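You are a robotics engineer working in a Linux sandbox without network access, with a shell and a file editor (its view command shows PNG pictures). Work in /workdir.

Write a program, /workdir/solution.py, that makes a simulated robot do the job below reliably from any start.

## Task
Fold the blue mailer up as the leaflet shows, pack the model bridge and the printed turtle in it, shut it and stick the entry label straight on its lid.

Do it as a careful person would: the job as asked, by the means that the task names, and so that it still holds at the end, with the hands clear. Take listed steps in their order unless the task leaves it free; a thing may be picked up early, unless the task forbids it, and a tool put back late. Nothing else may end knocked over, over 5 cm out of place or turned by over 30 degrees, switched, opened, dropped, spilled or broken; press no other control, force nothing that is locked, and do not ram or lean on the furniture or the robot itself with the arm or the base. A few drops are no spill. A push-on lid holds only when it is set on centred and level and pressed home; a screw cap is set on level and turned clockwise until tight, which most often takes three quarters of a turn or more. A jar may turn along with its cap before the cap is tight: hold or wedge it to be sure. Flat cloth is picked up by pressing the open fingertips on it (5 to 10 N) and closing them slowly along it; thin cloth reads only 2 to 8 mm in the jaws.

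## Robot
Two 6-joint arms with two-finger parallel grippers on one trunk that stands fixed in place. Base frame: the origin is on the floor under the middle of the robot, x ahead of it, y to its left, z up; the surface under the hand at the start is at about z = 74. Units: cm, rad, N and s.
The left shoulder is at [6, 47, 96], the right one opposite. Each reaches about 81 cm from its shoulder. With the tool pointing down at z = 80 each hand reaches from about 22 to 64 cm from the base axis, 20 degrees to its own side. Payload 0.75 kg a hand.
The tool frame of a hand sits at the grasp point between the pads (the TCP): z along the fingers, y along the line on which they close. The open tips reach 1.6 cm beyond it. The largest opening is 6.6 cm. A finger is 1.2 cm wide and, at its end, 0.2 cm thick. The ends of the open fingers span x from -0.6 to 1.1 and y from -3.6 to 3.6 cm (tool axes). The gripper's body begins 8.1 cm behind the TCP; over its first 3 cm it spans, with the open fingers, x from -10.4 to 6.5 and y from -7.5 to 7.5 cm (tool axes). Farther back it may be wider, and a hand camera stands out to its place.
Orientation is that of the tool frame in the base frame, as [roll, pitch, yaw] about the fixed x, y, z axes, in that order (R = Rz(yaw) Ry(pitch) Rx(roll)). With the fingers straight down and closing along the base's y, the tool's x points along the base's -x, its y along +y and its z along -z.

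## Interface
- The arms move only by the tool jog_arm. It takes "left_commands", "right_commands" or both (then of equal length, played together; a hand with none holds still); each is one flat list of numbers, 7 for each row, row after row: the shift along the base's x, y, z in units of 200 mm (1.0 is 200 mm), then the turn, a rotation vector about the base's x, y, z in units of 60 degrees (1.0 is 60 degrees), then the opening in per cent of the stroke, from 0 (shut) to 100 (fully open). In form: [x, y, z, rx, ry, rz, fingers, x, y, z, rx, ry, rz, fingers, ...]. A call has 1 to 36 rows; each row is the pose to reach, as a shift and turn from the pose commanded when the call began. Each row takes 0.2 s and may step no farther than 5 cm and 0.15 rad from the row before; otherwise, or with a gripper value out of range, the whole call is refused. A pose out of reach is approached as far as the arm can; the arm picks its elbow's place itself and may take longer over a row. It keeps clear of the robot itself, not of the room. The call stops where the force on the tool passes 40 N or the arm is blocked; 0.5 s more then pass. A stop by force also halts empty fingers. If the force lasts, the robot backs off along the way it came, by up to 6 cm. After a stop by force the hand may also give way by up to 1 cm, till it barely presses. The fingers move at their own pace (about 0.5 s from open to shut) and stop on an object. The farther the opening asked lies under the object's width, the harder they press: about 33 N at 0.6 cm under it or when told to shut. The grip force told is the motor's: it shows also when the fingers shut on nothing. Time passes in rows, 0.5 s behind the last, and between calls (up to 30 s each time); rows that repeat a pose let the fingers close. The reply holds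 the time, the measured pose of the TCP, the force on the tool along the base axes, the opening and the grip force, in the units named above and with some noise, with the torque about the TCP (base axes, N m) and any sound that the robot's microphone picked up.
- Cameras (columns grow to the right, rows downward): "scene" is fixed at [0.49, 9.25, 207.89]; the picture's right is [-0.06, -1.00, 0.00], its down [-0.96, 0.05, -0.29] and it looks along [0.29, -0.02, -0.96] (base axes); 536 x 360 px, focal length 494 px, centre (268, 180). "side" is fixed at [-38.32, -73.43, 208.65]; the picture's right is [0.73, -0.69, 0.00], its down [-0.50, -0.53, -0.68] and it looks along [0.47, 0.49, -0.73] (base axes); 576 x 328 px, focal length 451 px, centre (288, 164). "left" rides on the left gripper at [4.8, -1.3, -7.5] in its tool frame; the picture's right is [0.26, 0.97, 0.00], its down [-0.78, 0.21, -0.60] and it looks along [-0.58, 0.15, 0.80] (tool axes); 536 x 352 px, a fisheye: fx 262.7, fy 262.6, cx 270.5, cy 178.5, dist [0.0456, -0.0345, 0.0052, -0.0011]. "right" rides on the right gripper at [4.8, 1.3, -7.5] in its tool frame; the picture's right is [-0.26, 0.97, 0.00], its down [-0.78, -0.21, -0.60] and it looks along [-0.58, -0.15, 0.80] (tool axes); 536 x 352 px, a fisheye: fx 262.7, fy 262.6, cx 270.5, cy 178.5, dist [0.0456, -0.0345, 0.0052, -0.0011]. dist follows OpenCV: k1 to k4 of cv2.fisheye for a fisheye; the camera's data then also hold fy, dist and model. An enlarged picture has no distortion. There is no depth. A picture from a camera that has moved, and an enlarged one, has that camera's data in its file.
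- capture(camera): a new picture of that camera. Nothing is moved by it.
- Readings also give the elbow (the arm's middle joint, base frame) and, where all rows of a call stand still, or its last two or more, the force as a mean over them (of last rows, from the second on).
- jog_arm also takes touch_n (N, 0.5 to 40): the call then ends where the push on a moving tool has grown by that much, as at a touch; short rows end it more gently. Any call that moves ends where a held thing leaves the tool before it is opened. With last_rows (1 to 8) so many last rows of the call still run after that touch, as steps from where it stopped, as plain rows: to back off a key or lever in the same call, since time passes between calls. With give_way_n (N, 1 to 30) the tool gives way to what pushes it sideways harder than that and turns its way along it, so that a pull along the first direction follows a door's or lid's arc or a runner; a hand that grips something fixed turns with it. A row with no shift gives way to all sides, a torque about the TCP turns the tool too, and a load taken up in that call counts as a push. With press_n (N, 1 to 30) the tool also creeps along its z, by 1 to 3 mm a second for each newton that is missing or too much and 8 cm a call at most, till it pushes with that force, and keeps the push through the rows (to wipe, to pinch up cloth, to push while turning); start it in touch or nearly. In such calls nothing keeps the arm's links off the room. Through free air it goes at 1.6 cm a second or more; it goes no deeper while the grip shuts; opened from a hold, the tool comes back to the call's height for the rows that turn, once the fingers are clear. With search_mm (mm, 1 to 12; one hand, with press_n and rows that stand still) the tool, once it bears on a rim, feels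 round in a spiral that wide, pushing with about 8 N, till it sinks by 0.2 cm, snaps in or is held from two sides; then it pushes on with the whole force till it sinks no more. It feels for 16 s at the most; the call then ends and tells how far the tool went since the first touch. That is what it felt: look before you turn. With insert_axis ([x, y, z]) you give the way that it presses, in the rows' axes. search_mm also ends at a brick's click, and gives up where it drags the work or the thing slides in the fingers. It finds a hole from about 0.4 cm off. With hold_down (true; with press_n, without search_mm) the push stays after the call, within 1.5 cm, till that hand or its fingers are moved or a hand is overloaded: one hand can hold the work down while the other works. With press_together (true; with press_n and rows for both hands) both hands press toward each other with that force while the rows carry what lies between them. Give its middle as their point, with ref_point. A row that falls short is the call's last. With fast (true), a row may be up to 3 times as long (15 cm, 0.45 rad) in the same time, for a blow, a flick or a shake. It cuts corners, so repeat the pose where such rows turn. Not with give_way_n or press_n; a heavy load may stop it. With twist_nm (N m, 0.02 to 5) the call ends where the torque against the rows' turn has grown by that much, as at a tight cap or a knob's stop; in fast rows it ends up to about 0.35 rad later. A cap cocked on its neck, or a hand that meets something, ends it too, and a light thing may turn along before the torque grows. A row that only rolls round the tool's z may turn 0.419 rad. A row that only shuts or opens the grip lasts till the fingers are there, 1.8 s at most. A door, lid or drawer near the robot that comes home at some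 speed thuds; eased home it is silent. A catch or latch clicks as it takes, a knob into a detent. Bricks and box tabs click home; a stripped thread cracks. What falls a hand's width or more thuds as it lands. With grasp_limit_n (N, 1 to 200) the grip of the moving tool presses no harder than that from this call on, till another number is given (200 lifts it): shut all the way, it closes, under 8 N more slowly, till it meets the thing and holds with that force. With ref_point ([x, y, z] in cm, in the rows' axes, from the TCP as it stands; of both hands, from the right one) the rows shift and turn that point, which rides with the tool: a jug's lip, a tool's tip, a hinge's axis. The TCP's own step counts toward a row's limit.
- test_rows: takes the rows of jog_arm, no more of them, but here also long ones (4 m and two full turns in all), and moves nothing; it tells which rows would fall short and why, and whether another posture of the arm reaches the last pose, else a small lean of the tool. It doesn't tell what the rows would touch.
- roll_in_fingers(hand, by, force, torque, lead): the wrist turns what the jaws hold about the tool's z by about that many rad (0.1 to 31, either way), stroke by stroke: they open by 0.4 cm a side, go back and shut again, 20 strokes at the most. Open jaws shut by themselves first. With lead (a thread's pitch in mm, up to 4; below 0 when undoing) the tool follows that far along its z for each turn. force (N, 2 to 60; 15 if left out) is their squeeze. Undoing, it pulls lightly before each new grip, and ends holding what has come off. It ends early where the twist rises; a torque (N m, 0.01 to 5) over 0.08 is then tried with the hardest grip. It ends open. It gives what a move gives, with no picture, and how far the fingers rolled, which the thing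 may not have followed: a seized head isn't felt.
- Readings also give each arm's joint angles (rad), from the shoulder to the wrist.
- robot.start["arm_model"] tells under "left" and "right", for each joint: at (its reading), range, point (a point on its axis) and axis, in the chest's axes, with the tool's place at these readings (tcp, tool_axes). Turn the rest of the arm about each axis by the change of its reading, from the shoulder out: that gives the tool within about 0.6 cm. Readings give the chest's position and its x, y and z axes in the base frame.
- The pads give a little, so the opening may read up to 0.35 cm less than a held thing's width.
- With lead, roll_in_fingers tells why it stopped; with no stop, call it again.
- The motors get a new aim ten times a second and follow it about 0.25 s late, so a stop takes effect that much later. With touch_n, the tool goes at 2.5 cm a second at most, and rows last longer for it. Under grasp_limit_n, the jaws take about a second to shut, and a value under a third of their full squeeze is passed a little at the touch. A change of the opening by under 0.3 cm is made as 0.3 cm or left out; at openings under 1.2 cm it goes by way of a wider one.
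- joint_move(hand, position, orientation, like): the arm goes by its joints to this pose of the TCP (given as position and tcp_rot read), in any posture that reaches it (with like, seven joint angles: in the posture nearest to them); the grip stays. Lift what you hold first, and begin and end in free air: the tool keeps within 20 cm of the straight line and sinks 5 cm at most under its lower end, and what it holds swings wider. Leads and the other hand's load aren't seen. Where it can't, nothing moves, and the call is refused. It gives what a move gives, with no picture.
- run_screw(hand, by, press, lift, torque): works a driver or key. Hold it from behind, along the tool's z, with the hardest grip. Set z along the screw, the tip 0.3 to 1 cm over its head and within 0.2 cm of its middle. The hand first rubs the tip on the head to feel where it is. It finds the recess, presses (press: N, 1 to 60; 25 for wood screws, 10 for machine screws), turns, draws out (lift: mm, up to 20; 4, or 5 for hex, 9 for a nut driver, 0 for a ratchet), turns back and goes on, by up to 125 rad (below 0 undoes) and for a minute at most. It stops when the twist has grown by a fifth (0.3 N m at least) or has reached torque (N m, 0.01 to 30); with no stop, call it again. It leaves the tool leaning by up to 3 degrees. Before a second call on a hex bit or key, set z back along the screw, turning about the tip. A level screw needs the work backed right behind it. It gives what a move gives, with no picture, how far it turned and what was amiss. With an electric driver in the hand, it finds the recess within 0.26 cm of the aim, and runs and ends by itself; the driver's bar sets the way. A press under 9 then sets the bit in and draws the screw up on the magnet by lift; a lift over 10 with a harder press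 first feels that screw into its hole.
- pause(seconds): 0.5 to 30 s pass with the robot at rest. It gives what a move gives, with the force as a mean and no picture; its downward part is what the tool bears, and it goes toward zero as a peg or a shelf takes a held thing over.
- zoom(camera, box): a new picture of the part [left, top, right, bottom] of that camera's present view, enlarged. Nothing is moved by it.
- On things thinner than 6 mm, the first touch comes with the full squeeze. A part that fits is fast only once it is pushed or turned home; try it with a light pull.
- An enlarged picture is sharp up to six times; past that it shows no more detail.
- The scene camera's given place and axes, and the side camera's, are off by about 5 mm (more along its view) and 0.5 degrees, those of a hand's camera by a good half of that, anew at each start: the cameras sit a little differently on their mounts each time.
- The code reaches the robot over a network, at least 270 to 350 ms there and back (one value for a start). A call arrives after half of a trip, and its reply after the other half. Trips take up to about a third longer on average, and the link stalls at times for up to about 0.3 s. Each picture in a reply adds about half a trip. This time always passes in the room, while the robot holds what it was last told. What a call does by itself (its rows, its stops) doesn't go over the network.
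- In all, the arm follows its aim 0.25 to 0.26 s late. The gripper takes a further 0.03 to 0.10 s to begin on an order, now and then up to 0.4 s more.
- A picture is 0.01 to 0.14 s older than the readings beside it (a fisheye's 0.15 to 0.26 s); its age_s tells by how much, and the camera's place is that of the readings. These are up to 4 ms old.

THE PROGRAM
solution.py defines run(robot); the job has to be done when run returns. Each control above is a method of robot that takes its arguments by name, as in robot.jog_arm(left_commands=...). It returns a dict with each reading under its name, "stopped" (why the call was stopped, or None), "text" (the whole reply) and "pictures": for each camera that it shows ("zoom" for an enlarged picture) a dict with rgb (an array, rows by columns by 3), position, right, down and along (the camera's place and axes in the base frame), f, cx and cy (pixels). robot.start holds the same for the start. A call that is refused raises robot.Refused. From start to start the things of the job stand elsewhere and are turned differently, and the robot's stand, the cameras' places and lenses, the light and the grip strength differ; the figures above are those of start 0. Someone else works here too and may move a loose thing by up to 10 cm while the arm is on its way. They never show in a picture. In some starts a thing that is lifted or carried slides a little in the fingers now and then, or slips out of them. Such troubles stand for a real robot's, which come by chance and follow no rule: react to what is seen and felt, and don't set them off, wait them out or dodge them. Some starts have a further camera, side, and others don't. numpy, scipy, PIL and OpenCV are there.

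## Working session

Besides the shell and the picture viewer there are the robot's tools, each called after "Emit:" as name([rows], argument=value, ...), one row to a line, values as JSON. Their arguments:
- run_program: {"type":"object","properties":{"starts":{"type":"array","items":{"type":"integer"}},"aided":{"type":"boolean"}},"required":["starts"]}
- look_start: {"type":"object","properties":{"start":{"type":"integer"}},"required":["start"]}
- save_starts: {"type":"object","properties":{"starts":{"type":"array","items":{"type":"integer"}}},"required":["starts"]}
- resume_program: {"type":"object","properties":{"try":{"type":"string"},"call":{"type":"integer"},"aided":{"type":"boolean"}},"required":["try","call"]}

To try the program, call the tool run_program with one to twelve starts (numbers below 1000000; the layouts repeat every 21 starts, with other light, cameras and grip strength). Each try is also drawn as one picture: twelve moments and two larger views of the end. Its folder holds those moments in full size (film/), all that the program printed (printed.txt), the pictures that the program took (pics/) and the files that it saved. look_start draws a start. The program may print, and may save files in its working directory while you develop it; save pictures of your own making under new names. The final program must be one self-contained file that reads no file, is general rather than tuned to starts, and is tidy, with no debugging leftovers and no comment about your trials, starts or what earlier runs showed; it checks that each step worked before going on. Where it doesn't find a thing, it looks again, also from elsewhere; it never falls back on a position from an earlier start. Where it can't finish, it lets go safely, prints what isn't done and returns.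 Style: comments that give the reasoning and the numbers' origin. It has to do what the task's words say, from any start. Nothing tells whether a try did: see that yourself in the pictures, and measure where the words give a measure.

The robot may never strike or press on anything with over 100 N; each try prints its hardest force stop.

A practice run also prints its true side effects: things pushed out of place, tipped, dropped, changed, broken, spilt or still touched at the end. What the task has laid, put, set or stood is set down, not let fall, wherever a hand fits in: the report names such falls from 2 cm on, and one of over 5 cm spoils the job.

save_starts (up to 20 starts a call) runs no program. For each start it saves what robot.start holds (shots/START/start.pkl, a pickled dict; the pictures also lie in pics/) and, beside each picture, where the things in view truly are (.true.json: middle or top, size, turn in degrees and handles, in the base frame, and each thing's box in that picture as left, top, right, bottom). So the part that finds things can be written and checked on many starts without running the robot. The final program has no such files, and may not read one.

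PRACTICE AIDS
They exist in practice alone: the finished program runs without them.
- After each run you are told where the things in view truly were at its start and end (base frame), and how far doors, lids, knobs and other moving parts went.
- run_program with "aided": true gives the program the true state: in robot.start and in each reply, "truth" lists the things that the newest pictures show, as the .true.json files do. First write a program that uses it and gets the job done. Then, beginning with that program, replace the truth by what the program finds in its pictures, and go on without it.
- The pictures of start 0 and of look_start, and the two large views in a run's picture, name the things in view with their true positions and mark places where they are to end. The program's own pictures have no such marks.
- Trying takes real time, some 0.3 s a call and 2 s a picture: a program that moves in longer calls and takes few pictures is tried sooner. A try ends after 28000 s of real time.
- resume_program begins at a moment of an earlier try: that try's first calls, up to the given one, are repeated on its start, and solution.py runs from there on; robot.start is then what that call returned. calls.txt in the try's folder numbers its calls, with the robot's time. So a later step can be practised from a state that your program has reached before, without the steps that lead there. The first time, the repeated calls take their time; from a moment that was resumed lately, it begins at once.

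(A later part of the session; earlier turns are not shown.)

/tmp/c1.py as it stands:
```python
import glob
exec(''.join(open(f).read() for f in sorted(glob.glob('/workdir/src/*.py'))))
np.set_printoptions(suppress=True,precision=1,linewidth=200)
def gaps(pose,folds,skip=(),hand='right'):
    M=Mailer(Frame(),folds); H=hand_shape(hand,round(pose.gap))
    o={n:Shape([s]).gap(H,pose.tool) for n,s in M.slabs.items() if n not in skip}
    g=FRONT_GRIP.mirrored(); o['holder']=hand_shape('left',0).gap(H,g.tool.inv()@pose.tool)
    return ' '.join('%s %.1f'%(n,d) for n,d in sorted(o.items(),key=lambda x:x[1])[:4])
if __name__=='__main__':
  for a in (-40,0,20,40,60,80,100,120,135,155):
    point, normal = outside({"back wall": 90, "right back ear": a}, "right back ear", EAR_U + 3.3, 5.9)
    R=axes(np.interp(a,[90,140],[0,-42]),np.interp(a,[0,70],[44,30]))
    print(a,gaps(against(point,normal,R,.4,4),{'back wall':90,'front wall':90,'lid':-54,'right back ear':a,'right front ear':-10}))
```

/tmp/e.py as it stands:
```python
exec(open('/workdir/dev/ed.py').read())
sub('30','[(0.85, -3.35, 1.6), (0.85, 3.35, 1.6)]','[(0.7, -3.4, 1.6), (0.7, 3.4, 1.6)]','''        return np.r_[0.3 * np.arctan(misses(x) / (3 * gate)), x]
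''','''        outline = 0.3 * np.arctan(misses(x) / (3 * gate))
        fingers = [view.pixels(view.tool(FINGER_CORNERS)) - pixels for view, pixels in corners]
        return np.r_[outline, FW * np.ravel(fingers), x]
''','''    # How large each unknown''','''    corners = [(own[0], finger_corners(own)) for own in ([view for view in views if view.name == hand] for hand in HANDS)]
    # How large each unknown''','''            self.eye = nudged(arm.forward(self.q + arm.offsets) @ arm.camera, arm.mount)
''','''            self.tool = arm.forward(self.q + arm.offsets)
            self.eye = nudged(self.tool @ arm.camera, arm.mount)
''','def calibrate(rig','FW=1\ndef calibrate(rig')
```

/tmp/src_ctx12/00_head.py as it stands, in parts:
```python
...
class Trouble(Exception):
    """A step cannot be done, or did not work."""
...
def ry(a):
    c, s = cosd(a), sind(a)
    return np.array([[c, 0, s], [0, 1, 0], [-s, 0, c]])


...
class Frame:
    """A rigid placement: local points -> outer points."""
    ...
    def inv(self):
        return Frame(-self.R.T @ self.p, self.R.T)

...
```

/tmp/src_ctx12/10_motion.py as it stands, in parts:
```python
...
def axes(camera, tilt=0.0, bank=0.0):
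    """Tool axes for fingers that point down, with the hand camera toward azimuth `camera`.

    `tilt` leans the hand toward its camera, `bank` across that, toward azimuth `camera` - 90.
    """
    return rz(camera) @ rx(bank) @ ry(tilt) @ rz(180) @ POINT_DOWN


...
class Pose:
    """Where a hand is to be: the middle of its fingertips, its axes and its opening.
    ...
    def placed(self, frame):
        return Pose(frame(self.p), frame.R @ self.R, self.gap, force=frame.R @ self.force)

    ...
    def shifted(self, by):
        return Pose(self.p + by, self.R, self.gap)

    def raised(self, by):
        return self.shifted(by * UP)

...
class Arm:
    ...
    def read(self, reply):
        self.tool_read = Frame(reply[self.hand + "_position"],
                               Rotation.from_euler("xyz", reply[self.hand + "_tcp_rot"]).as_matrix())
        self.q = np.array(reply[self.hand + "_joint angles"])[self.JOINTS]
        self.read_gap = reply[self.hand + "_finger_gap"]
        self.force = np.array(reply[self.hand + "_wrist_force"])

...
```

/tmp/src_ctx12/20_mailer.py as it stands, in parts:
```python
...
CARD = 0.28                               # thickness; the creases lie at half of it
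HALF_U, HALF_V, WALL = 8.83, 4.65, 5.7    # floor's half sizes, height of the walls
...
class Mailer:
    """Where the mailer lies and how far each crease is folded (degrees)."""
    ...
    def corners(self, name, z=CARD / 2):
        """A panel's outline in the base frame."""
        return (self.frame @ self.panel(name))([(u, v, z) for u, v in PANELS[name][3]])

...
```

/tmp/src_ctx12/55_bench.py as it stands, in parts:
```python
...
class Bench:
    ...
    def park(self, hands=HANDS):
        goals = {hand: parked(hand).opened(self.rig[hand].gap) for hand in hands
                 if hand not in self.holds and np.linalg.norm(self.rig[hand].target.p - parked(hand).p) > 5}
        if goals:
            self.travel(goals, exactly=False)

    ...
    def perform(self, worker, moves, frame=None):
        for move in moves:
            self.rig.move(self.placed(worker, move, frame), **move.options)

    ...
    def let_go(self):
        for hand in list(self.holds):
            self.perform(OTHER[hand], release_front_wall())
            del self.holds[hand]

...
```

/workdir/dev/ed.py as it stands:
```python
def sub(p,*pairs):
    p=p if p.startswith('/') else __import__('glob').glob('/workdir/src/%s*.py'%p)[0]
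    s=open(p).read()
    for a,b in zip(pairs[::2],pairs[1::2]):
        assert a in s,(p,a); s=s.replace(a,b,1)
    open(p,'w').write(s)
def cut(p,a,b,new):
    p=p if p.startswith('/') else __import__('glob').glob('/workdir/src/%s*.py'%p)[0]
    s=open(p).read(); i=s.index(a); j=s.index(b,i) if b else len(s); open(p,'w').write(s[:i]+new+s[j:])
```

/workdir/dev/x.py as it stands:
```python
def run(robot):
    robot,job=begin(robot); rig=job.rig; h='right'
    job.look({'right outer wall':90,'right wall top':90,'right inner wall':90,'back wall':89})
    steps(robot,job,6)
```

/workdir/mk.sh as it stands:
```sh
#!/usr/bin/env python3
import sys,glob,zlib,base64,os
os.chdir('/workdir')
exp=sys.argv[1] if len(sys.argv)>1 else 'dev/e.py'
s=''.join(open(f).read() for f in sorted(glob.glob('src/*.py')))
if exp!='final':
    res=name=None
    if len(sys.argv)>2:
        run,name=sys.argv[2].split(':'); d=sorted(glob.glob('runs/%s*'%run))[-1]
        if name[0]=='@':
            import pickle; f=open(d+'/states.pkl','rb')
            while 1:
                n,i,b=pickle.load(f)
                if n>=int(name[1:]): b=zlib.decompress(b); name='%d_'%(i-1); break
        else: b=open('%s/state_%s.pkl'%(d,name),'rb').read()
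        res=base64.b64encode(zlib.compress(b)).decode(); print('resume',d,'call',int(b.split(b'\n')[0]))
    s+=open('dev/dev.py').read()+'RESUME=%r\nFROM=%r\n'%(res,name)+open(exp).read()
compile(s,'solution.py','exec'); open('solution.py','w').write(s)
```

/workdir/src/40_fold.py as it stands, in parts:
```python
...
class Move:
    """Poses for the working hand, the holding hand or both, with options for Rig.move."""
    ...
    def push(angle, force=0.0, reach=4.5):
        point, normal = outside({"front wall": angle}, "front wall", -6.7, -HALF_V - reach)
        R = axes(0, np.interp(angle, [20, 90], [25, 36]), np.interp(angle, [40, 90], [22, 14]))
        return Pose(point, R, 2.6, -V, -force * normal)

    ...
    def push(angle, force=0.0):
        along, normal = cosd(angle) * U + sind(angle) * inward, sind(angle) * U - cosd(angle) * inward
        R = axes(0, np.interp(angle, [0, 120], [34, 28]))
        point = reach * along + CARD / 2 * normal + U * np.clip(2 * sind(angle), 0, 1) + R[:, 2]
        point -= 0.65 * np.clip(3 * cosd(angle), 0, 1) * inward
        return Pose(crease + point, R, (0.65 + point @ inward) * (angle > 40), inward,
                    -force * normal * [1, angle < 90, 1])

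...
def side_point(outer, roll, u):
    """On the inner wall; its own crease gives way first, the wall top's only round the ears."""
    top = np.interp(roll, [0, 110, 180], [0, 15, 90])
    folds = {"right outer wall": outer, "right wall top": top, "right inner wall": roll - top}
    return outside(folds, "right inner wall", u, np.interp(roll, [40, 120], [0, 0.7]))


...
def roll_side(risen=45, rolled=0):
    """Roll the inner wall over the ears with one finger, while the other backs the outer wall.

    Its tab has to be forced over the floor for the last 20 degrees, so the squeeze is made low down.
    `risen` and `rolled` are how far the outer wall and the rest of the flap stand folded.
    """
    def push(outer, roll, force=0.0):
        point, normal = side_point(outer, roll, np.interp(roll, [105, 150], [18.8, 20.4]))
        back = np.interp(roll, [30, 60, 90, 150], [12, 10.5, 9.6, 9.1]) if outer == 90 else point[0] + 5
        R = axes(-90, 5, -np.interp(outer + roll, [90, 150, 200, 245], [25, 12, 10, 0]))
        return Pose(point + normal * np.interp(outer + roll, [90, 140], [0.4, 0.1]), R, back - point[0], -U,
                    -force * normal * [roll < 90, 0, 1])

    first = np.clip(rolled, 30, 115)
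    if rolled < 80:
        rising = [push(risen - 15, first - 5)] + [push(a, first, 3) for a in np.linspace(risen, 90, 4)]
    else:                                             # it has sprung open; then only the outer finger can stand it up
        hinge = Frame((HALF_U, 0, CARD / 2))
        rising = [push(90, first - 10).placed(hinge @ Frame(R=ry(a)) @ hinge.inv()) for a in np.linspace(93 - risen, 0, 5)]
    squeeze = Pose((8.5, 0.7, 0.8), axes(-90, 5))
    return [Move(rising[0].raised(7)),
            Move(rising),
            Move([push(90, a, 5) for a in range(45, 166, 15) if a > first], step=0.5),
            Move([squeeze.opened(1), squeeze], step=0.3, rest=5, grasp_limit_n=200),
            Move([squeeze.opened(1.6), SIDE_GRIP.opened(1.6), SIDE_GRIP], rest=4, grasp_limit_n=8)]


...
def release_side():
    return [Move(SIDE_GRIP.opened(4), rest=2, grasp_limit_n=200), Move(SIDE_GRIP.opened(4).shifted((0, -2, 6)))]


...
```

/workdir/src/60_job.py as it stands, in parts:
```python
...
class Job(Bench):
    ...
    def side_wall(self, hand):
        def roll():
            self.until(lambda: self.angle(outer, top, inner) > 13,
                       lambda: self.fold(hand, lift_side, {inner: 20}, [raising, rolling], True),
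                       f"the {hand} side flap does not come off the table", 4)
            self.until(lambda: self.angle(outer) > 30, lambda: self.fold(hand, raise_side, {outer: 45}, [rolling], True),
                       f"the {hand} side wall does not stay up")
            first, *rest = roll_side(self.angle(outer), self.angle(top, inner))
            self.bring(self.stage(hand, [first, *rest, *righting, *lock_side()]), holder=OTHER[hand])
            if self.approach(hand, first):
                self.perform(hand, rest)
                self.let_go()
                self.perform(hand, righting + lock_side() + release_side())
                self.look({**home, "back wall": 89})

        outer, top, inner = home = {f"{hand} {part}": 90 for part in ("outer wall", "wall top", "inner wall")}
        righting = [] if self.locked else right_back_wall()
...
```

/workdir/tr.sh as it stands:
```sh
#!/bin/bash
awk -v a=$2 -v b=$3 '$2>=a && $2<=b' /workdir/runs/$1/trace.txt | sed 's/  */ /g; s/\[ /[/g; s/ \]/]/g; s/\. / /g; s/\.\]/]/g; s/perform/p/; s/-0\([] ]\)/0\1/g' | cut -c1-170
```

```bash
cd /workdir && python3 - <<'E'
exec(open('dev/ed.py').read())
cut('40','    first = np.clip(rolled, 30, 115)','            Move([push(90, a, 5)','''    first = np.clip(rolled, 30, 110)
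    if rolled < 80:
        start = push(risen - 15, first - 5)
        above, rising = start.raised(7), [start] + [push(a, first, 3) for a in np.linspace(risen, 90, 4)]
    else:                                             # it has sprung open; then only the outer finger can stand it up
        hinge = Frame((HALF_U, 0, CARD / 2))
        rising = [push(90, first).raised(-0.7).placed(hinge @ Frame(R=ry(a)) @ hinge.inv()) for a in np.linspace(90 - risen, -3, 5)]
        start = rising[0].shifted(1.2 * U)
        above, rising = start.raised(5), [start] + rising
    squeeze = Pose((8.5, 0.7, 0.8), axes(-90, 5))
    return [Move(above),
            Move(rising),
''')
E
cat > /tmp/c3.py <<'E'
exec(open('/tmp/c1.py').read().replace("__name__=='__main__'","0"))
for m in roll_side(52,111)[:3]:
    for p in m.work: print(p.p-p.gap/2*p.R[:,1],p.p+p.gap/2*p.R[:,1])
for a in (52,62,72,82,90):
    M=Mailer(Frame(),{'right outer wall':a,'right wall top':45,'right inner wall':66}); print(a,M.corners('right wall top',0)[:2,::2].ravel(),M.corners('right inner wall',0)[1,::2])
E
python3 /tmp/c3.py
```

```text
[12.8  0.6  7.8] [ 9.9  0.6 11.1]
[12.8  0.6  2.8] [9.9 0.6 6.1]
[11.6  0.6  2.8] [8.7 0.6 6.1]
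[11.1  0.6  3.3] [7.6 0.6 6. ]
[10.5  0.6  3.6] [6.6 0.6 5.7]
[9.8 0.6 3.9] [5.6 0.6 5.2]
[9.1 0.6 4. ] [4.8 0.6 4.5]
[9.3 0.7 4. ] [4.8 0.7 4.6]
[9.1 0.7 2.9] [4.9 0.7 3.2]
[9.  0.7 1.7] [5.5 0.7 1.8]
[9.  0.7 1.1] [6.6 0.7 1.1]
52 [12.5  4.6 12.4  5.3] [7. 7.]
62 [11.6  5.2 11.4  5.9] [5.9 6.6]
72 [10.7  5.6 10.4  6.2] [4.8 6. ]
82 [9.7 5.9 9.3 6.4] [3.8 5.2]
90 [8.9 5.9 8.5 6.4] [3.2 4.5]
```

```bash
cd /workdir && python3 - <<'E'
exec(open('dev/ed.py').read())
sub('40','push(90, first).raised(-0.7).placed','push(90, first).placed','rising[0].shifted(1.2 * U)','rising[0].shifted(1.5 * U)')
sub('60','''                self.perform(hand, rest)
                self.let_go()
''','''                self.perform(hand, rest)
                if not 0.5 < self.rig[hand].read_gap < 1.6:
                    self.perform(hand, release_side())
                    raise Trouble(f"the {hand} side wall is not in the fingers")
                self.let_go()
''')
sub('55','''        self.let_go()
        self.park()

    # ---- moving things''','''        self.park()                                   # before letting go, lest a finger take the mailer along
        self.let_go()
        self.park()

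    # ---- moving things''')
E
./mk.sh dev/x.py 094_start8:@280
```

```text
resume runs/094_start8 call 280
```

Emit:
resume_program(try="094_start8", call=280, aided=true)

```text
start 8: the program ran to its end; ended at 860 s after 95 calls; force stops 0; side effects: none; picture: runs/098_start8/film.png
truly, at the start (base frame, cm): blue mailer middle [40.7, -3.6, 74.1], turned -110.0 degrees; model bridge middle [57.1, 11.9, 74.9], turned 65.0 degrees; blue mailer inside top [41.1, -3.8, 74.3], turned -110.0 degrees; printed turtle middle [36.7, 25.0, 74.8], turned 46.0 degrees; entry label middle [48.6, -34.1, 81.5], turned -99.0 degrees; blue mailer left front ear middle [37.3, 8.7, 74.1], turned to -0.0 degrees (shut 90.0, open 0.0); blue mailer left outer wall middle [44.6, 7.4, 74.1], turned to -0.0 degrees (shut 90.0, open 0.0); blue mailer left wall top middle [45.7, 10.4, 74.1], turned to -0.0 degrees (shut 90.0, open 0.0); blue mailer left inner wall middle [46.8, 13.3, 74.1], turned to -0.0 degrees (shut 90.0, open 0.0); blue mailer front wall middle [33.6, -1.1, 74.1], turned to 0.0 degrees (shut 90.0, open 0.0); blue mailer right outer wall middle [36.7, -14.6, 74.1], turned to -0.0 degrees (shut 90.0, open 0.0); blue mailer right front ear middle [30.2, -11.0, 74.1], turned to -0.0 degrees (shut 90.0, open 0.0); blue mailer right wall top middle [35.6, -17.6, 74.1], turned to -0.0 degrees (shut 90.0, open 0.0); blue mailer right inner wall middle [34.6, -20.5, 74.1], turned to -0.0 degrees (shut 90.0, open 0.0); blue mailer right back ear middle [44.0, -16.0, 74.1], turned to 0.0 degrees (shut 90.0, open 0.0); blue mailer left back ear middle [51.1, 3.8, 74.1], turned to 0.0 degrees (shut 90.0, open 0.0)
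truly, at the end (base frame, cm): blue mailer middle [40.9, 3.9, 74.1], turned -91.0 degrees; model bridge middle [45.3, 45.9, 74.9], turned 36.0 degrees; blue mailer inside top [41.3, 3.9, 74.3], turned -91.0 degrees; printed turtle middle [51.2, 52.5, 74.8], turned -180.0 degrees; entry label middle [48.6, -34.1, 81.5], turned -99.0 degrees; blue mailer left wall top middle [41.0, 12.5, 79.9], turned to 90.0 degrees (shut 90.0, open 0.0); blue mailer left inner wall middle [41.0, 12.1, 77.1], turned to 89.2 degrees (shut 90.0, open 0.0); blue mailer left outer wall middle [41.0, 12.8, 77.0], turned to 89.5 degrees (shut 90.0, open 0.0); blue mailer left front ear middle [38.4, 12.5, 76.8], turned to 89.4 degrees (shut 90.0, open 0.0); blue mailer front wall middle [36.3, 4.0, 77.0], turned to 90.4 degrees (shut 90.0, open 0.0); blue mailer left lid wing middle [48.8, 13.5, 83.0], turned to 18.4 degrees (shut 90.0, open 0.0); blue mailer left back ear middle [43.6, 12.4, 76.8], turned to 89.4 degrees (shut 90.0, open 0.0); blue mailer right wall top middle [40.8, -4.6, 79.8], turned to 93.5 degrees (shut 90.0, open 0.0); blue mailer lid middle [49.1, 3.8, 82.5], turned to -54.1 degrees (shut 90.0, open 0.0); blue mailer back wall middle [45.5, 3.9, 77.0], turned to 90.5 degrees (shut 90.0, open 0.0); blue mailer right inner wall middle [40.8, -4.2, 77.0], turned to 85.8 degrees (shut 90.0, open 0.0)
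truly, parts that move: blue mailer left front ear turns from 90 (shut) to 0 (open) degrees: -0 at the start, -0 to 90.3 on the way, 89.4 at the end; blue mailer left outer wall turns from 90 (shut) to 0 (open) degrees: -0 at the start, -0 to 90.5 on the way, 89.5 at the end; blue mailer left wall top turns from 90 (shut) to 0 (open) degrees: -0 at the start, -0 to 98.3 on the way, 90 at the end; blue mailer left inner wall turns from 90 (shut) to 0 (open) degrees: -0 at the start, -0 to 110 on the way, 89.2 at the end; blue mailer front wall turns from 90 (shut) to 0 (open) degrees: 0 at the start, 0 to 91.3 on the way, 90.4 at the end; blue mailer right outer wall turns from 90 (shut) to 0 (open) degrees: -0 at the start, -0 to 90.4 on the way, 89.5 at the end; blue mailer right front ear turns from 90 (shut) to 0 (open) degrees: -0 at the start, -0 to 90.1 on the way, 89.4 at the end; blue mailer right wall top turns from 90 (shut) to 0 (open) degrees: -0 at the start, -0 to 93.5 on the way, 93.5 at the end
```

```bash
cd /workdir && cat runs/098_start8/log.txt | cut -c1-150; sed -n '/ 293 /,/ 318 /p' runs/098_start8/trace.txt | cut -c1-150
```

```text
  L 283 (39.9 3.5 -92) a0.98 e(-0.0 0.1 -1) bw=89/90 row=53/52 rwt=37/45 riw=74/66
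  l 292 (40.1 3.3 -92) a0.98 e(-0.0 0.2 -0) riw=83/66*
  !! 309 heard: click
  L 319 (40.4 3.2 -92) a0.99 e(0.0 0.1 0) bw=91/91 row=90/90 rwt=111/88* riw=79/91
== 5: call 319, 735 s sim, 116 real
  L 342 (40.2 3.5 -92) a0.97 e(-0.1 0.2 -1) liw=24/9*
  l 347 (40.3 3.6 -92) a0.96 e(-0.1 0.3 -1) liw=23/9*
  L 353 (40.2 3.5 -92) a0.98 e(-0.1 0.2 -1) low=42
  !! 365 heard: click
  L 375 (40.7 3.5 -91) a0.98 e(-0.0 0.2 0) bw=92/90 low=91/90 lwt=112/90* liw=83/89
== 6: call 375, 858 s sim, 288 real
    m 293 f l [-2.8 -4.7  3.4] e[0.1 0.  0.1] F[ 0 -2 20] g0.2 | r [12.   0.6 10. ] e[ 0.1 -0.  -0. ] F[ 4 -2  3] g4.3
  l 296 (40.1 3.3 -92) a0.98 e(-0.0 0.1 -0)
    m 297 f l [-2.7 -4.7  3.4] e[0.1 0.  0.1] F[ 0  0 20] g0.2 | r [6.9 0.6 4.9] e[ 0.2  0.1 -0. ] F[ 8 -6  1] g4.3
    m 298 f l [-2.7 -4.7  3.4] e[0.  0.1 0.1] F[ 0 -1 21] g0.2 | r [7.8 0.7 1.1] e[ 0.2  0.  -0.2] F[-2  0  2] g2.4
    m 299 f l [-2.7 -4.7  3.4] e[0.  0.1 0.1] F[ 1 -2 21] g0.2 | r [8.5 0.7 0.8] e[-0.1  0.   0. ] F[-12   8   0] g0.8
    m 300 f l [-2.7 -4.7  3.4] e[0.  0.1 0.1] F[-1  0 20] g0.2 | r [8.5 1.7 3. ] e[-0.1 -0.4 -0.1] F[10 -9  1] g0.9
    m 301 f l [-2.7 -4.7  8.4] e[0.1 0.2 0.1] F[ 1  2 -4] g4.0
    m 302 f l [-8.5  1.9  7.9] e[-0.1  0.1  0. ] F[-6 -7  0] g4.0
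    m 303 f l [-8.5  1.9  2.4] e[ 0.  -0.2 -0.1] F[-1  0  2] g0.3
    m 304 f l [-8.5  1.5  1.5] e[0.1 0.2 0.5] F[-1  1 13] g0.3
    m 305 f l [-8.5  1.5  1.5] e[-0.  -0.1 -0.2] F[-3 -1  2] g4.0
    m 306 f l [-8.5  1.5  8. ] e[0.  0.1 0.1] F[ 0  0 -4] g4.0
    m 308 f l [ 9.4 -1.9  7.3] e[-0.1  0.1 -0.1] F[-4 -4  2] g0.0
  !! 309 heard: click
    m 309 f l [ 9.4 -1.9  6.3] e[-0.1  0.1 -0.2] F[-1  1 26] g0.0
    m 310 f l [ 9.4 -1.9  6.3] e[-0.1  0.1 -0.4] F[ 0  1 25] g0.0 | r [8.5 1.7 3. ] e[ 0.1 -0.1 -0.2] F[ 6 -4  0] g1.5
    m 311 f l [ 9.4 -1.9  6.3] e[ 0.   0.1 -0.3] F[ 3  2 25] g0.0
    m 312 f l [ 9.4 -1.9  6.3] e[ 0.   0.1 -0.3] F[ 3  1 24] g0.0 | r [8.5 1.7 3. ] e[ 0.1 -0.1 -0.2] F[ 6 -5 -1] g0.9
    m 313 f l [ 9.4 -1.9  7.3] e[ 0.1 -0.   0.1] F[ 6  4 -6] g0.0
    m 314 f l [ 1.4 -4.9 10.3] e[ 0.1 -0.1  0.1] F[ 5  3 -4] g0.0
    m 315 f r [8.5 1.7 3. ] e[ 0.1 -0.1 -0.2] F[ 6 -6  0] g4.0
    m 316 f r [ 8.5 -0.3  9. ] e[-0.  -0.1  0.1] F[-8  7 -2] g4.0
  L 319 (40.4 3.2 -92) a0.99 e(0.0 0.1 0) bw=91/91 row=90/90 rwt=111/88* riw=79/91
== 5: call 319, 735 s sim, 116 real
    m 322 f l [-28.5  -8.3  16. ] e[0. 0. 0.] F[ 2  6 -1] g4.1
    m 323 f r [ 2.5 -5.2  8.4] e[ 0.  -0.1 -0.1] F[-6  5 -4] g4.0
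  l 326 (40.5 3.3 -92) a0.97 e(-0.0 0.2 -0)
    m 327 f r [ 2.5 -4.6  3.4] e[-0.2 -0.3  0.2] F[ 4 -6  5] g0.2
    m 328 f r [ 2.5 -4.7  3.4] e[-0.2 -0.3  0.2] F[ 2 -2 22] g0.2
  l 331 (40.2 3.5 -92) a0.98 e(-0.1 0.2 -1)
    m 332 f l [-19.9  -2.6   2.6] e[ 0.1 -0.1  0. ] F[-4 -3  2] g3.5 | r [ 2.7 -4.3  3.4] e[-0.2 -0.3  0.2] F[ 3 -3 21] g0.2
  l 335 (40.3 3.5 -92) a0.97 e(-0.0 0.3 -1)
    m 336 f l [-19.   -2.6   0.4] e[-0.5  0.  -0. ] F[-7 -6  9] g3.5 | r [ 2.7 -4.4  3.4] e[-0.2 -0.3  0.2] F[ 1 -2 21] g0.2
    m 337 f l [-17.5  -2.6   4.3] e[ 2.  -1.5 -0.2] F[-2  0 -5] g3.5 | r [ 2.7 -4.4  3.4] e[-0.2 -0.3  0. ] F[ 9 -2 19] g0.2
    m 338 f l [-20.8  -2.6   3.3] e[0.2 0.  0.1] F[ 4  6 -4] g3.5 | r [ 2.7 -4.4  3.4] e[-0.2 -0.4  0.1] F[ 0 -3 20] g0.2
    m 339 f l [-24.8  -2.1   3.3] e[-0.   0.1  0.1] F[ 3  6 -3] g3.5 | r [ 2.7 -4.4  3.4] e[-0.2 -0.4  0.1] F[ 1 -3 19] g0.2
  L 342 (40.2 3.5 -92) a0.97 e(-0.1 0.2 -1) liw=24/9*
    m 344 f l [-21.    0.    4.4] e[ 0.  -0.  -0.1] F[0 1 2] g3.5 | r [ 2.7 -4.4  3.4] e[-0.2 -0.4  0. ] F[ 1 -4 21] g0.2
  l 347 (40.3 3.6 -92) a0.96 e(-0.1 0.3 -1) liw=23/9*
    m 348 f l [-17.6   0.    1.7] e[-0.2 -0.   0. ] F[-2 -1 -4] g3.5 | r [ 2.7 -4.4  3.4] e[-0.2 -0.4  0. ] F[ 1 -4 20] g0.2
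    m 349 f l [-4.8 -0.  10.1] e[ 0.  -0.3 -0.2] F[-7 -6  0] g3.5 | r [ 2.7 -4.4  3.4] e[-0.2 -0.4  0. ] F[ 1 -4 20] g0.2
    m 350 f l [-14.2  -0.   14.1] e[-0.1 -0.  -0. ] F[-1  0 -4] g3.5 | r [ 2.7 -4.4  3.4] e[-0.2 -0.4  0. ] F[ 1 -3 20] g0.2
  L 353 (40.2 3.5 -92) a0.98 e(-0.1 0.2 -1) low=42
    m 355 f l [-19.4  -0.   11.6] e[-0.   0.1  0.1] F[ 3  7 -2] g5.0 | r [ 2.7 -4.4  3.4] e[-0.2 -0.4  0. ] F[ 2 -3 19] g0.2
  l 358 (40.2 3.5 -91) a0.97 e(-0.1 0.2 -1)
    m 359 f l [-9.6 -0.   9. ] e[ 0.2 -0.3 -0.1] F[-6 -6  0] g5.0 | r [ 2.7 -4.4  3.4] e[-0.1 -0.3  0. ] F[ 1 -3 19] g0.2
    m 360 f l [-7.8  0.7  1.1] e[0.3 0.  0.5] F[-1 -2 10] g2.5 | r [ 2.7 -4.4  3.4] e[-0.1 -0.3  0. ] F[ 1 -3 20] g0.2
    m 361 f l [-8.5  0.7  0.8] e[0.2 0.1 0.6] F[4 4 2] g0.8 | r [ 2.7 -4.4  3.4] e[-0.2 -0.3  0.1] F[ 2 -3 20] g0.2
    m 362 f l [-8.5  1.7  3. ] e[ 0.2 -0.3  0. ] F[-2 -4  4] g0.8 | r [ 2.7 -4.4  3.4] e[-0.2 -0.3  0.1] F[ 1 -2 18] g0.2
    m 363 f r [ 2.7 -4.4  8.4] e[ 0.1  0.  -0.1] F[ 0  0 -4] g4.0
    m 364 f r [-9.4 -1.9  7.3] e[ 0.  -0.1  0. ] F[ 7 -3  4] g0.0
  !! 365 heard: click
    m 365 f r [-9.4 -1.9  6.3] e[ 0.  -0.1 -0.2] F[ 4 -2 27] g0.0
    m 366 f l [-8.5  1.7  3. ] e[-0.   0.2  0. ] F[-5 -5  2] g1.5 | r [-9.4 -1.9  6.3] e[ 0.1 -0.  -0.3] F[ 1  0 26] g0.0
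    m 367 f r [-9.4 -1.9  6.3] e[ 0.  -0.  -0.2] F[-1  1 28] g0.0
    m 368 f l [-8.5  1.7  3. ] e[ 0.   0.1 -0. ] F[-1 -1  2] g0.9 | r [-9.4 -1.9  6.3] e[ 0.  -0.  -0.2] F[-1  1 26] g0.0
    m 369 f r [-9.4 -1.9  7.3] e[-0.   0.1  0. ] F[-7  2 -6] g0.0
    m 370 f r [-1.4 -4.9 10.3] e[-0.1  0.   0. ] F[-8  2 -5] g0.0
    m 371 f l [-8.5  1.7  3. ] e[ 0.   0.1 -0. ] F[0 0 0] g4.0
    m 372 f l [-8.5 -0.3  9. ] e[0.1 0.1 0.1] F[ 6  8 -3] g4.0
  L 375 (40.7 3.5 -91) a0.98 e(-0.0 0.2 0) bw=92/90 low=91/90 lwt=112/90* liw=83/89
== 6: call 375, 858 s sim, 288 real
```

```bash
cd /workdir; head -22 runs/088_start3/log.txt | cut -c1-160; ./tr.sh 088_start3 119 140 | cut -c1-150; OMP_NUM_THREADS=1 python3 dev/reg.py 5 3 9 7 1 wing back wingR backR
```

```text
== 0: call 42, 78 s sim, 70 real
  carried 53 bridge (46.0 50.0 180)
  l 64 (30.0 5.8 -114) a0.78 e(1.5 -0.9 6)
  drag 78 (28.0 7.5 -90) got (29.7 7.9 -100)
  L 92 (29.9 7.8 -100) a0.98 e(-0.1 0.1 -0) rlw=20/18
  drag 103 (30.0 4.5 -90) got (30.4 4.7 -92)
  drag 114 (30.0 4.5 -90) got (30.1 4.6 -90)
  !! 125 stopped in row 30 (right hand): FORCE at 40 N 
  !! 126 the right wrist leant on something, up to 19 N stopped in row 31 (right hand): the arm was blocked (hand on something outside); th
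  !! 127 the right wrist leant on something, up to 11 N stopped in row 9 (left hand): FORCE at 42 N (the r
  !! 129 stopped in row 5 (right hand): FORCE at 41 N 
  !! 131 stopped in row 11 (left hand): FORCE at 40 N 
  !! 133 stopped in row 22 (right hand): FORCE at 44 N 
  !! 135 stopped in row 9 (right hand): the arm was blocked (hand on something outside); the commanded pose is now the measured one
  !! 137 stopped in row 6 (right hand): FORCE at 40 N 
  L 143 (31.3 1.4 -90) a0.83 e(-0.0 0.1 -1) fw=1/0 bw=-0/0 lid=-0 lbe=-1/0 rbe=-3/0 rlw=19
  drag 154 (30.0 4.5 -90) got (30.4 4.1 -91)
  l 159 (30.4 4.2 -91) a0.76 e(-0.2 0.1 -1)
  L 176 (31.2 3.7 -92) a0.77 e(0.1 0.1 -0) fw=15/16 bw=91/91 lid=-53/-54 lbe=-44/-43 rbe=-48/-44 rlw=21/19
== 1: call 176, 405 s sim, 510 real
  l 187 (43.5 3.1 -85) a0.98 e(-0.1 0.1 -1) rlw=53/19*
  drag 187 (44.0 3.0 -85) got (43.5 3.1 -85)
 m 121 f l [-45.4 -3.1 22] e[0.2 -0.1 0] F[0 0 -3] g3.0 | r [54.6 -3 22] e[-0.2 -0.1 -0.2] F[1 6 1] g3.1
 l 123 (30.0 4.5 -90) a0.99 e(-0.0 0.0 -0)
 !! 125 stopped in row 30 (right hand): FORCE at 40 N 
 m 125 f l [-5.8 -6.1 2.7] e[0 0 0] F[6 3 -2] g3.0 | r [18.4 15.5 5.4] e[0 0 0] F[-4 7 1] g3.1
 !! 126 the right wrist leant on something, up to 19 N stopped in row 31 (right hand): the arm was blocked (hand on something outside); th
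 m 126 f r [8.2 16.1 2.2] e[0 0 0] F[-1 0 -1] g0.0
 !! 127 the right wrist leant on something, up to 11 N stopped in row 9 (left hand): FORCE at 42 N (the r
 m 127 f l [-1.4 -5.9 0.4] e[0 0 0] F[8 3 2] g3.0 | r [8.1 13.4 6.8] e[0 0 0] F[-2 -3 -2] g0.0
 m 128 f r [8.7 13.7 7.6] e[-4.3 -2.2 4.8] F[-7 -15 35] g0.0
 !! 129 stopped in row 5 (right hand): FORCE at 41 N 
 m 129 f l [-0.6 -6.2 3.5] e[0 0 0] F[1 0 2] g3.0 | r [2.6 10.4 11.8] e[0 0 0] F[-6 7 -1] g0.0
 m 130 f l [0 -1.1 0.5] e[0 -0.6 -0.1] F[-9 -5 35] g0.0
 !! 131 stopped in row 11 (left hand): FORCE at 40 N 
 m 132 f l [0 -1.1 0.5] e[0.1 -0.4 -0.1] F[-3 -3 25] g0.0
 m 132 f l [0 -1.1 0.5] e[0.1 -0.4 -0.1] F[-3 -3 25] g0.0 | r [3.3 9.2 12.1] e[-0.3 -0.2 0.1] F[2 -2 2] g0.0
 !! 133 stopped in row 22 (right hand): FORCE at 44 N 
 m 134 f l [0 -1.1 0.5] e[0.1 -0.5 -0.1] F[-9 -5 29] g0.0
 m 134 f l [0 -1.1 0.5] e[0.1 -0.5 -0.1] F[-9 -5 29] g0.0 | r [8.6 7.1 12.3] e[0 0 0] F[2 -1 0] g0.0
 !! 135 stopped in row 9 (right hand): the arm was blocked (hand on something outside); the commanded pose is now the measured one
 m 136 f l [0 -1.1 0.5] e[0.1 -0.3 -0.1] F[2 -1 7] g0.0
 m 136 f l [0 -1.1 0.5] e[0.1 -0.3 -0.1] F[2 -1 7] g0.0 | r [8.3 7.5 13] e[0.1 0 0] F[-1 2 3] g0.0
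 !! 137 stopped in row 6 (right hand): FORCE at 40 N 
 m 138 f l [0 -1.1 0.5] e[0.1 -0.4 -0.1] F[1 0 2] g0.0
 m 138 f l [0 -1.1 0.5] e[0.1 -0.4 -0.1] F[1 0 2] g0.0 | r [7 7.2 13.5] e[0 0 0] F[-2 3 -1] g6.0
 m 139 f l [0 -1.1 0.5] e[0.1 -0.3 -0.1] F[1 0 3] g0.0 | r [14.6 7 11.8] e[0.1 0.1 0.6] F[-1 2 0] g6.0
 m 140 f l [0 -1.1 3.5] e[0 -0.1 -0.3] F[1 0 -5] g0.0
== 11: call 525, 1148 s sim, 1630 real
   wing 1 (31 9 -95) 1.2 Hlabel1.1@1.0 Hj11.2@1.0 Hfeed1.3@1.0
   back 5 (30 6 -80) 0.6 Hcmd0.6@3.0 Hplat0.9@6.0 Wcmd1.6@8.6 Wplat1.7@8.6 Hj11.9@6.0 Wj52.0@7.4
   back 3 (30 -2 -85) 0.9 Hcmd0.8@6.1 Hplat0.9@6.0 Wleaf1.2@1.4
   back 9 (30 -2 -80) 1.0 Hcmd0.7@6.1 Hplat0.9@6.0 Wleaf1.4@1.4 Wcmd1.4@8.6 Wplat1.7@8.6
   back 7 (34 4 -90) 0.8 Hcmd0.8@3.0 Hj11.5@6.0 Wj12.0@2.0
   back 1 (37 4 -80) 1.1 Hj11.3@6.0
   backR 5 (29 22 -100) -1.2 Wj3-1.2@8.6 Wfeed-1.1@1.0 Wj1-1.0@1.4 Hcmd-0.1@6.1 Hplat-0.0@6.0 Wcmd-0.0@8.5
   backR 3 (30 6 -90) 1.2 Hcmd1.0@6.1 Hplat1.0@6.0 Wfeed1.3@11.0 Wj11.6@1.4 Wlabel2.2@11.0
   backR 9 (30 2 -90) 0.9 Hcmd0.9@3.0 Hplat1.0@6.0
   backR 7 (33 12 -100) 1.3 Wj11.3@1.4 Wj31.4@8.6 Wfeed1.6@8.6 Wleaf1.7@1.0 Hcmd1.8@3.0
   backR 1 (28 18 -95) -0.6 Hcmd-0.7@6.1 Hplat-0.7@6.0 Wlabel-0.5@0.0 Wj1-0.0@1.4 Wfeed0.2@1.0 Wcmd0.6@8.6
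```

```bash
cd /workdir && head -16 runs/088_start5/log.txt | cut -c1-160; ./tr.sh 088_start5 105 124 | cut -c1-150; sed -n 75,141p src/15_room.py; grep -n "def agreement" -A16 src/30_vision.py
```

```text
== 0: call 42, 80 s sim, 72 real
  carried 53 turtle (46.0 50.0 0)
  drag 94 (28.0 15.0 -110) got (29.9 16.8 -122)
  drag 105 (28.0 15.0 -110) got (28.9 15.7 -114)
  !! 114 stopped in row 7 (left hand): FORCE at 48 N 
  L 119 (29.3 16.1 -115) a0.98 e(-0.1 0.1 0) llw=45/43
  drag 132 (32.0 6.0 -80) got (32.6 6.7 -85)
  drag 143 (32.0 6.0 -80) got (32.1 5.7 -79)
  !! 151 right hand out of reach, approached as far as the arm can: row 2 (row 2: the arm would meet the robot's body; short by 0.5 cm and 
  !! 152 stopped in row 7 (left hand): FORCE at 42 N 
  !! 153 right hand out of reach, approached as far as the arm can: row 5 (row 5: the arm would meet the robot's body; short by 0.3 cm and 
  !! 154 right hand out of reach, approached as far as the arm can: row 1 (row 1: the arm would meet the robot's body; short by 0.7 cm and 
  !! 155 stopped in row 10 (right hand): FORCE at 42 N 
  L 170 (26.1 4.1 -77) a0.95 e(-0.1 0.2 0) fw=4 bw=53 lid=-21 lbe=-27/0* llw=22/24 rbe=-12
  P 171 Once more: the hands find no hold by which to slide the blank.
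  l 173 (26.1 4.1 -76) a0.96 e(-0.1 0.1 1) lbe=-22/0*
 l 105 (28.9 15.7 -114) a0.97 e(0.0 0.0 0)
 drag 105 (28.0 15.0 -110) got (28.9 15.7 -114)
 m 107 f l [-11.7 15.7 2.6] e[0 0 0] F[-1 -8 1] g3.5 | r [4 15.7 2.6] e[0 0.1 -0.1] F[9 -1 2] g1.9
 l 110 (29.0 15.7 -114) a0.97 e(-0.1 0.0 0)
 m 111 f r [4 15.7 0.6] e[0 0.1 0] F[6 -1 25] g1.8
 m 112 f l [-10.8 15.7 0.4] e[0 0.2 0] F[-3 -5 2] g3.6 | r [4 15.7 0.6] e[0 0.1 0] F[6 1 26] g1.8
 m 113 f l [-9.7 15.7 3.4] e[4.4 -0.1 1.8] F[-3 0 8] g3.5 | r [4 15.7 0.6] e[-0.1 0.2 0.1] F[14 0 23] g1.8
 !! 114 stopped in row 7 (left hand): FORCE at 48 N 
 m 114 f l [-6 16 5.3] e[0 0 0] F[-1 1 5] g3.5 | r [3.8 15.9 0.6] e[0 0 0] F[-2 1 2] g1.9
 m 115 f l [-16.6 16.2 2.8] e[0.4 -0.4 -0.4] F[0 -7 3] g3.5
 m 116 f r [4 15.7 2.6] e[0.4 0 -0.6] F[-11 3 -4] g1.9
 L 119 (29.3 16.1 -115) a0.98 e(-0.1 0.1 0) llw=45/43
 m 121 f l [-17.9 2.5 2.5] e[0.5 -0.3 -0.4] F[-1 6 -4] g1.0 | r [11.7 2.5 2.5] e[0.2 -0.1 -0.4] F[9 1 1] g1.0
 m 122 f l [-17.9 2.5 2.5] e[0.3 -0.4 -0.3] F[0 1 -6] g1.0 | r [11.7 2.5 2.5] e[0.1 -0.2 -0.2] F[12 1 1] g1.0
 m 123 f l [-17.9 2.5 2.5] e[0.2 -0.5 -0.3] F[0 -1 -6] g1.0 | r [11.7 2.5 2.5] e[0 0 0] F[12 0 1] g1.0
        left, right = (hand_shape(h, round(places[h][1]), self.rig[h].laden) for h in HANDS)
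        return left.gap(right, tools[0].inv() @ tools[1])

    def is_free(self, places, ways):
        """Whether the hands can take these ways together: with 1.5 cm to spare, or what their ends have."""
        tracks = {}
        for hand, poses in ways.items():
            tracks[hand] = track = [places[hand]]
            for pose in poses:
                path = self.rig[hand].between(track[-1][0], pose, 2.5, True)
                track += zip(path, np.linspace(track[-1][1], pose.gap, len(path) + 1)[1:])

        def gaps(row):
            now = {**places, **{hand: track[min(row, len(track) - 1)] for hand, track in tracks.items()}}
            return np.array([self.between_hands(now)]
                            + [clearance(self.rig[hand], *now[hand], shape) for hand in tracks for shape in self.shapes]
                            + [leeway(self.rig[hand], self.rig[hand].pose_at(*now[hand])) for hand in tracks])

        rows = max(map(len, tracks.values()))
        needed = np.minimum(1.5, np.minimum(gaps(0), gaps(rows)) - 0.35)
        return gaps(rows)[0] > 0.3 and all(np.all(gaps(row) > needed) for row in range(1, rows - 1))

    def way(self, places, hand, goal):
        """Poses that take one hand to its goal while the other stands: straight, over the top or round outside."""
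        here = self.rig[hand].pose_at(*places[hand])
        ways, beside = [[goal]], np.array([-4, -3 * SIDE[hand], 0])
        for out, height in itertools.product((0, 8, 16), (3, 9, 14, 20, 26)):
            a, b = (p.raised(max(0, TABLE_Z + height - p.p[2])) for p in (here, goal))
            aside = [p.shifted((-0.3 * out, -SIDE[hand] * out, 0)) for p in (a, b) if out]
            ways += [[first, *aside, *last, goal] for last in ([b], [goal.backed(5)], [b.shifted(beside), goal.shifted(beside)])
                     for first in (a, here.backed(5))]
        for way in ways:
            try:
                if self.is_free(places, {hand: way}):
                    return way
            except OutOfReach:
                continue
        raise Trouble(f"the {hand} hand finds no free way to {np.round(goal.p)}")

    def legs(self, goals, busy):
        """Moves, one after the other, that take the hands to their goals; a hand that is not busy may make way."""
        start = {hand: (self.rig[hand].goal, self.rig[hand].gap) for hand in HANDS}
        orders = list(itertools.permutations(goals.items()))
        orders += [((OTHER[order[0][0]], parked(OTHER[order[0][0]])), *order) for order in orders if not busy]
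        for order in orders:
            places, legs = dict(start), []
            try:
                for hand, goal in order:
                    legs.append({hand: self.way(places, hand, goal)})
                    places[hand] = (self.rig[hand].angles_for(goal), goal.gap)
            except Trouble as trouble:
                reason = trouble
                continue
            together = {hand: way for leg in legs for hand, way in leg.items()}
            return [together] if len(legs) == 2 and self.is_free(start, together) else legs
        raise reason


def parked(hand):
    """High up at the hand's own side, where it hides little of the table."""
    return Pose((27, -SIDE[hand] * 50, TABLE_Z + 22), axes(180 + 30 * SIDE[hand]))



def standing_by(hand):
    return Pose((33, -SIDE[hand] * 32, TABLE_Z + 16), axes(-110 * SIDE[hand], 10), 4)

336:def agreement(view, mailer):
337-    """How well a view bears the model out, inside its outline and 1.5 cm round it: up to 1."""
338-    inside = view.render(mailer)
339-    pattern = 2.0 * inside - cv2.dilate(inside, np.ones((int(3 / view.grain(mailer.frame.p)),) * 2))
340-    return np.sum(pattern * view.card) / (1 + np.sum(np.abs(pattern * view.card)))
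341-
```

```bash
cd /workdir && ./tr.sh 088_start5 143 171 | cut -c1-170; sed -n 75,150p src/50_place.py
```

```text
 l 143 (32.1 5.7 -79) a0.98 e(0.0 0.1 1)
 drag 143 (32.0 6.0 -80) got (32.1 5.7 -79)
 m 145 f l [-12.6 16.3 6] e[0.1 0.1 0] F[-2 -5 2] g3.0 | r [0 -6.4 2.5] e[0.1 0.2 0.1] F[9 -7 2] g2.8
 l 148 (32.2 5.7 -79) a0.97 e(0.0 0.2 1)
 m 149 f l [-7.4 15.2 1.8] e[0.1 0.2 0] F[-4 -5 4] g3.0 | r [0 -6.4 0.5] e[0.1 0.1 -0.1] F[9 -6 23] g3.0
 m 150 f l [-8.6 15.2 1] e[0.3 0.1 0.2] F[3 3 1] g0.2 | r [0 -6.4 0.5] e[0.1 0.2 -0.1] F[7 -5 24] g3.0
 !! 151 right hand out of reach, approached as far as the arm can: row 2 (row 2: the arm would meet the robot's body; short by 0.5 cm and 
 m 151 f l [-8.8 7.6 15.6] e[0.3 7.6 -13] F[5 7 -6] g0.2 | r [0.1 -6.3 0.4] e[0 0 0] F[-2 1 30] g3.0
 !! 152 stopped in row 7 (left hand): FORCE at 42 N 
 !! 153 right hand out of reach, approached as far as the arm can: row 5 (row 5: the arm would meet the robot's body; short by 0.3 cm and 
 m 153 f r [0.2 -5.8 0.5] e[0 0 0] F[-9 8 24] g3.1
 m 153 f l [-7.1 17.2 0.9] e[-0.3 -0.4 0.1] F[4 8 0] g0.2 | r [0.2 -5.8 0.5] e[0 0 0] F[-9 8 24] g3.1
 !! 154 right hand out of reach, approached as far as the arm can: row 1 (row 1: the arm would meet the robot's body; short by 0.7 cm and 
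 m 154 f l [-8.7 15.4 5.2] e[0.8 1.1 -3.8] F[4 10 -5] g0.2 | r [0.2 -5.9 0.5] e[0 0 0] F[-6 5 26] g3.1
 !! 155 stopped in row 10 (right hand): FORCE at 42 N 
 m 155 f r [-0.3 -5.3 0.4] e[0 0 0] F[4 -3 1] g0.0
 m 157 f l [-8.6 12.1 5.7] e[-0.3 -0.5 -0.7] F[-6 3 2] g0.2
 m 159 f l [-8.8 2.5 6.1] e[-0.4 -1.5 -1.6] F[3 3 6] g0.2
 m 160 f l [-8.8 7.7 9.4] e[0.5 -1.7 -0.9] F[1 -8 -2] g0.2
 m 161 f l [-8.8 7.7 9.4] e[-0.1 -0.1 -0.5] F[-2 -2 -1] g6.0
 m 162 f l [-14.6 7 11.8] e[0 -0.1 -0.2] F[2 4 -5] g6.0
 m 163 f r [0 -1.1 3.5] e[0.2 -0.1 -0.4] F[8 -5 1] g0.0
 m 168 f l [-43.9 7.5 22] e[0 -0.1 -0.1] F[-1 0 -3] g6.0 | r [53.8 -14.1 22] e[0 -0.3 -0.4] F[0 1 -4] g0.0
 L 170 (26.1 4.1 -77) a0.95 e(-0.1 0.2 0) fw=4 bw=53 lid=-21 lbe=-27/0* llw=22/24 rbe=-12
 P 171 Once more: the hands find no hold by which to slide the blank.
    def place(frame):
        return np.r_[frame(middle)[:2], frame.yaw]

    def spare(R):
        limits = [bench.room.distance(spots + outline @ R.T), bench.on_table(spots + (0.6 * FLOOR - middle) @ R.T)]
        if holder:
            grip = FRONT_GRIP.of(holder).shifted(-middle).placed(Frame(R=R)).tool
            limits.append(3 * bench.rig[holder].ease(Frame(spots[:, 0] + grip.p, grip.R))[1])
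        return np.min(limits, axis=0)

    middle, low, size, counts = 3.3 * V, np.array([20, -36, 0]), np.array([2, 2, 7.5]), np.array([24, 40, 48])
    outline = lowest(Mailer(Frame(), bench.mailer.folds).shape.points, 2.0) - middle
    spots = block(*(low[i] + size[i] * np.arange(counts[i]) for i in (0, 1)), [TABLE_Z])[:, None]
    spares = np.stack([spare(rz(yaw)) for yaw in size[2] * np.arange(counts[2])], -1).reshape(counts)
    toll = np.interp(spares, [-5, 0, 1, 2, 4], [500, 40, 6, 1.5, 0])
    toll[0] = toll[:, 0] = 1e4                        # only the turn wraps round
    steps = block(*3 * [(-1, 0, 1)]).astype(int)
    lengths = np.linalg.norm(steps, axis=1)
    first, last = (np.round((place(frame) - low) / size).astype(int) for frame in (bench.mailer.frame, goal))
    ahead, before = np.full(counts, 1e6), None
    ahead[tuple(last % counts)] = 0
    while not np.array_equal(ahead, before):
        before = ahead
        ahead = np.minimum(ahead, toll + ndimage.grey_erosion(ahead, structure=-lengths.reshape(3, 3, 3), mode="wrap"))
    cells = [first]
    while ahead[tuple(cells[-1] % counts)] > 0:
        cells.append(cells[-1] + steps[np.argmin(ahead[tuple(((cells[-1] + steps) % counts).T)] + 0.99 * lengths)])
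    end = place(goal)
    end[2] = size[2] * cells[-1][2] + wrap(end[2] - size[2] * cells[-1][2])
    way = np.array([place(bench.mailer.frame), *(low + size * cell for cell in cells[1:-1]), end])
    for _ in range(3):
        way[1:-1] = (way[:-2] + 2 * way[1:-1] + way[2:]) / 4
    along = np.r_[0, np.cumsum(np.linalg.norm(np.diff(way, axis=0) * (1, 1, 0.3), axis=1))]
    way = np.column_stack([np.interp(np.linspace(0, along[-1], int(along[-1]) + 2), along, part) for part in way.T])
    return [on_table(*spot) @ Frame(-middle) for spot in way]


DRAG_PRESS = 19                           # N; 0.45 of that is the card's friction on the table
STROKE = 16                               # cm at most, for the fingers creep over the card by a tenth of their way


def stroke(bench, frames):
    """Tracks for the fingertips of both hands, pressed on flat card, that slide it along the first of `frames`.

    The farther apart they press, the better the card follows a turn.
    """
    def track(hand, spot, R):
        poses = []
        for frame, way in zip(frames[:STROKE], np.gradient([frame(spot) for frame in frames], axis=0)):
            pose = Pose(frame(spot), R, 1.0, force=DRAG_PRESS * (0.45 * unit(way + 1e-3 * UP) - UP))
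            q, ease = bench.rig[hand].ease(pose.tool)
            if (min(ease - 0.5, bench.on_table(pose.p[None]) - 2) < 0 or clearance(bench.rig[hand], q, 1, bench.room) < 1.2
                    or leeway(bench.rig[hand], pose) < 0.8
                    or raised and raised.gap(hand_shape(hand, 1), frame.inv() @ pose.tool) < 1):
                break
            poses.append(pose)
        return poses

    def tracks(hand):
        leans = [axes(-90 * SIDE[hand], 20), axes(-90 * SIDE[hand], -3)]
        found = (max((track(hand, spot, R) for R in leans), key=len) for spot in spots)
        return [poses for poses in found if len(poses) > 1]

    def worth(pair):
        return min(map(len, pair)) * (np.linalg.norm(pair[0][0].p - pair[1][0].p) - 8)

    slabs = Mailer(Frame(), bench.mailer.folds).slabs.values()
    flat = [slab for slab in slabs if slab[:, 2].max() <= 0.8]
    raised = len(flat) < len(slabs) and Shape([slab for slab in slabs if slab[:, 2].max() > 0.8])
    spots = [spot for slab in flat for (u, v, _), (width, depth, _) in [(slab.mean(0), np.ptp(slab, axis=0))] if width > 2
             for spot in block(u + np.unique(np.array([-5, 5]) * (width > 13)), v + np.unique(np.array([-2.5, 2.5]) * (depth > 8.5)), [0.5])]
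    for pair in sorted(itertools.product(*map(tracks, HANDS)), key=worth, reverse=True):
        if all(hand_shape("left", 1).gap(hand_shape("right", 1), left.tool.inv() @ right.tool) > 2 for left, right in zip(*pair)):
            return dict(zip(HANDS, zip(*zip(*pair))))
    raise Trouble("the hands find no hold by which to slide the blank")
```

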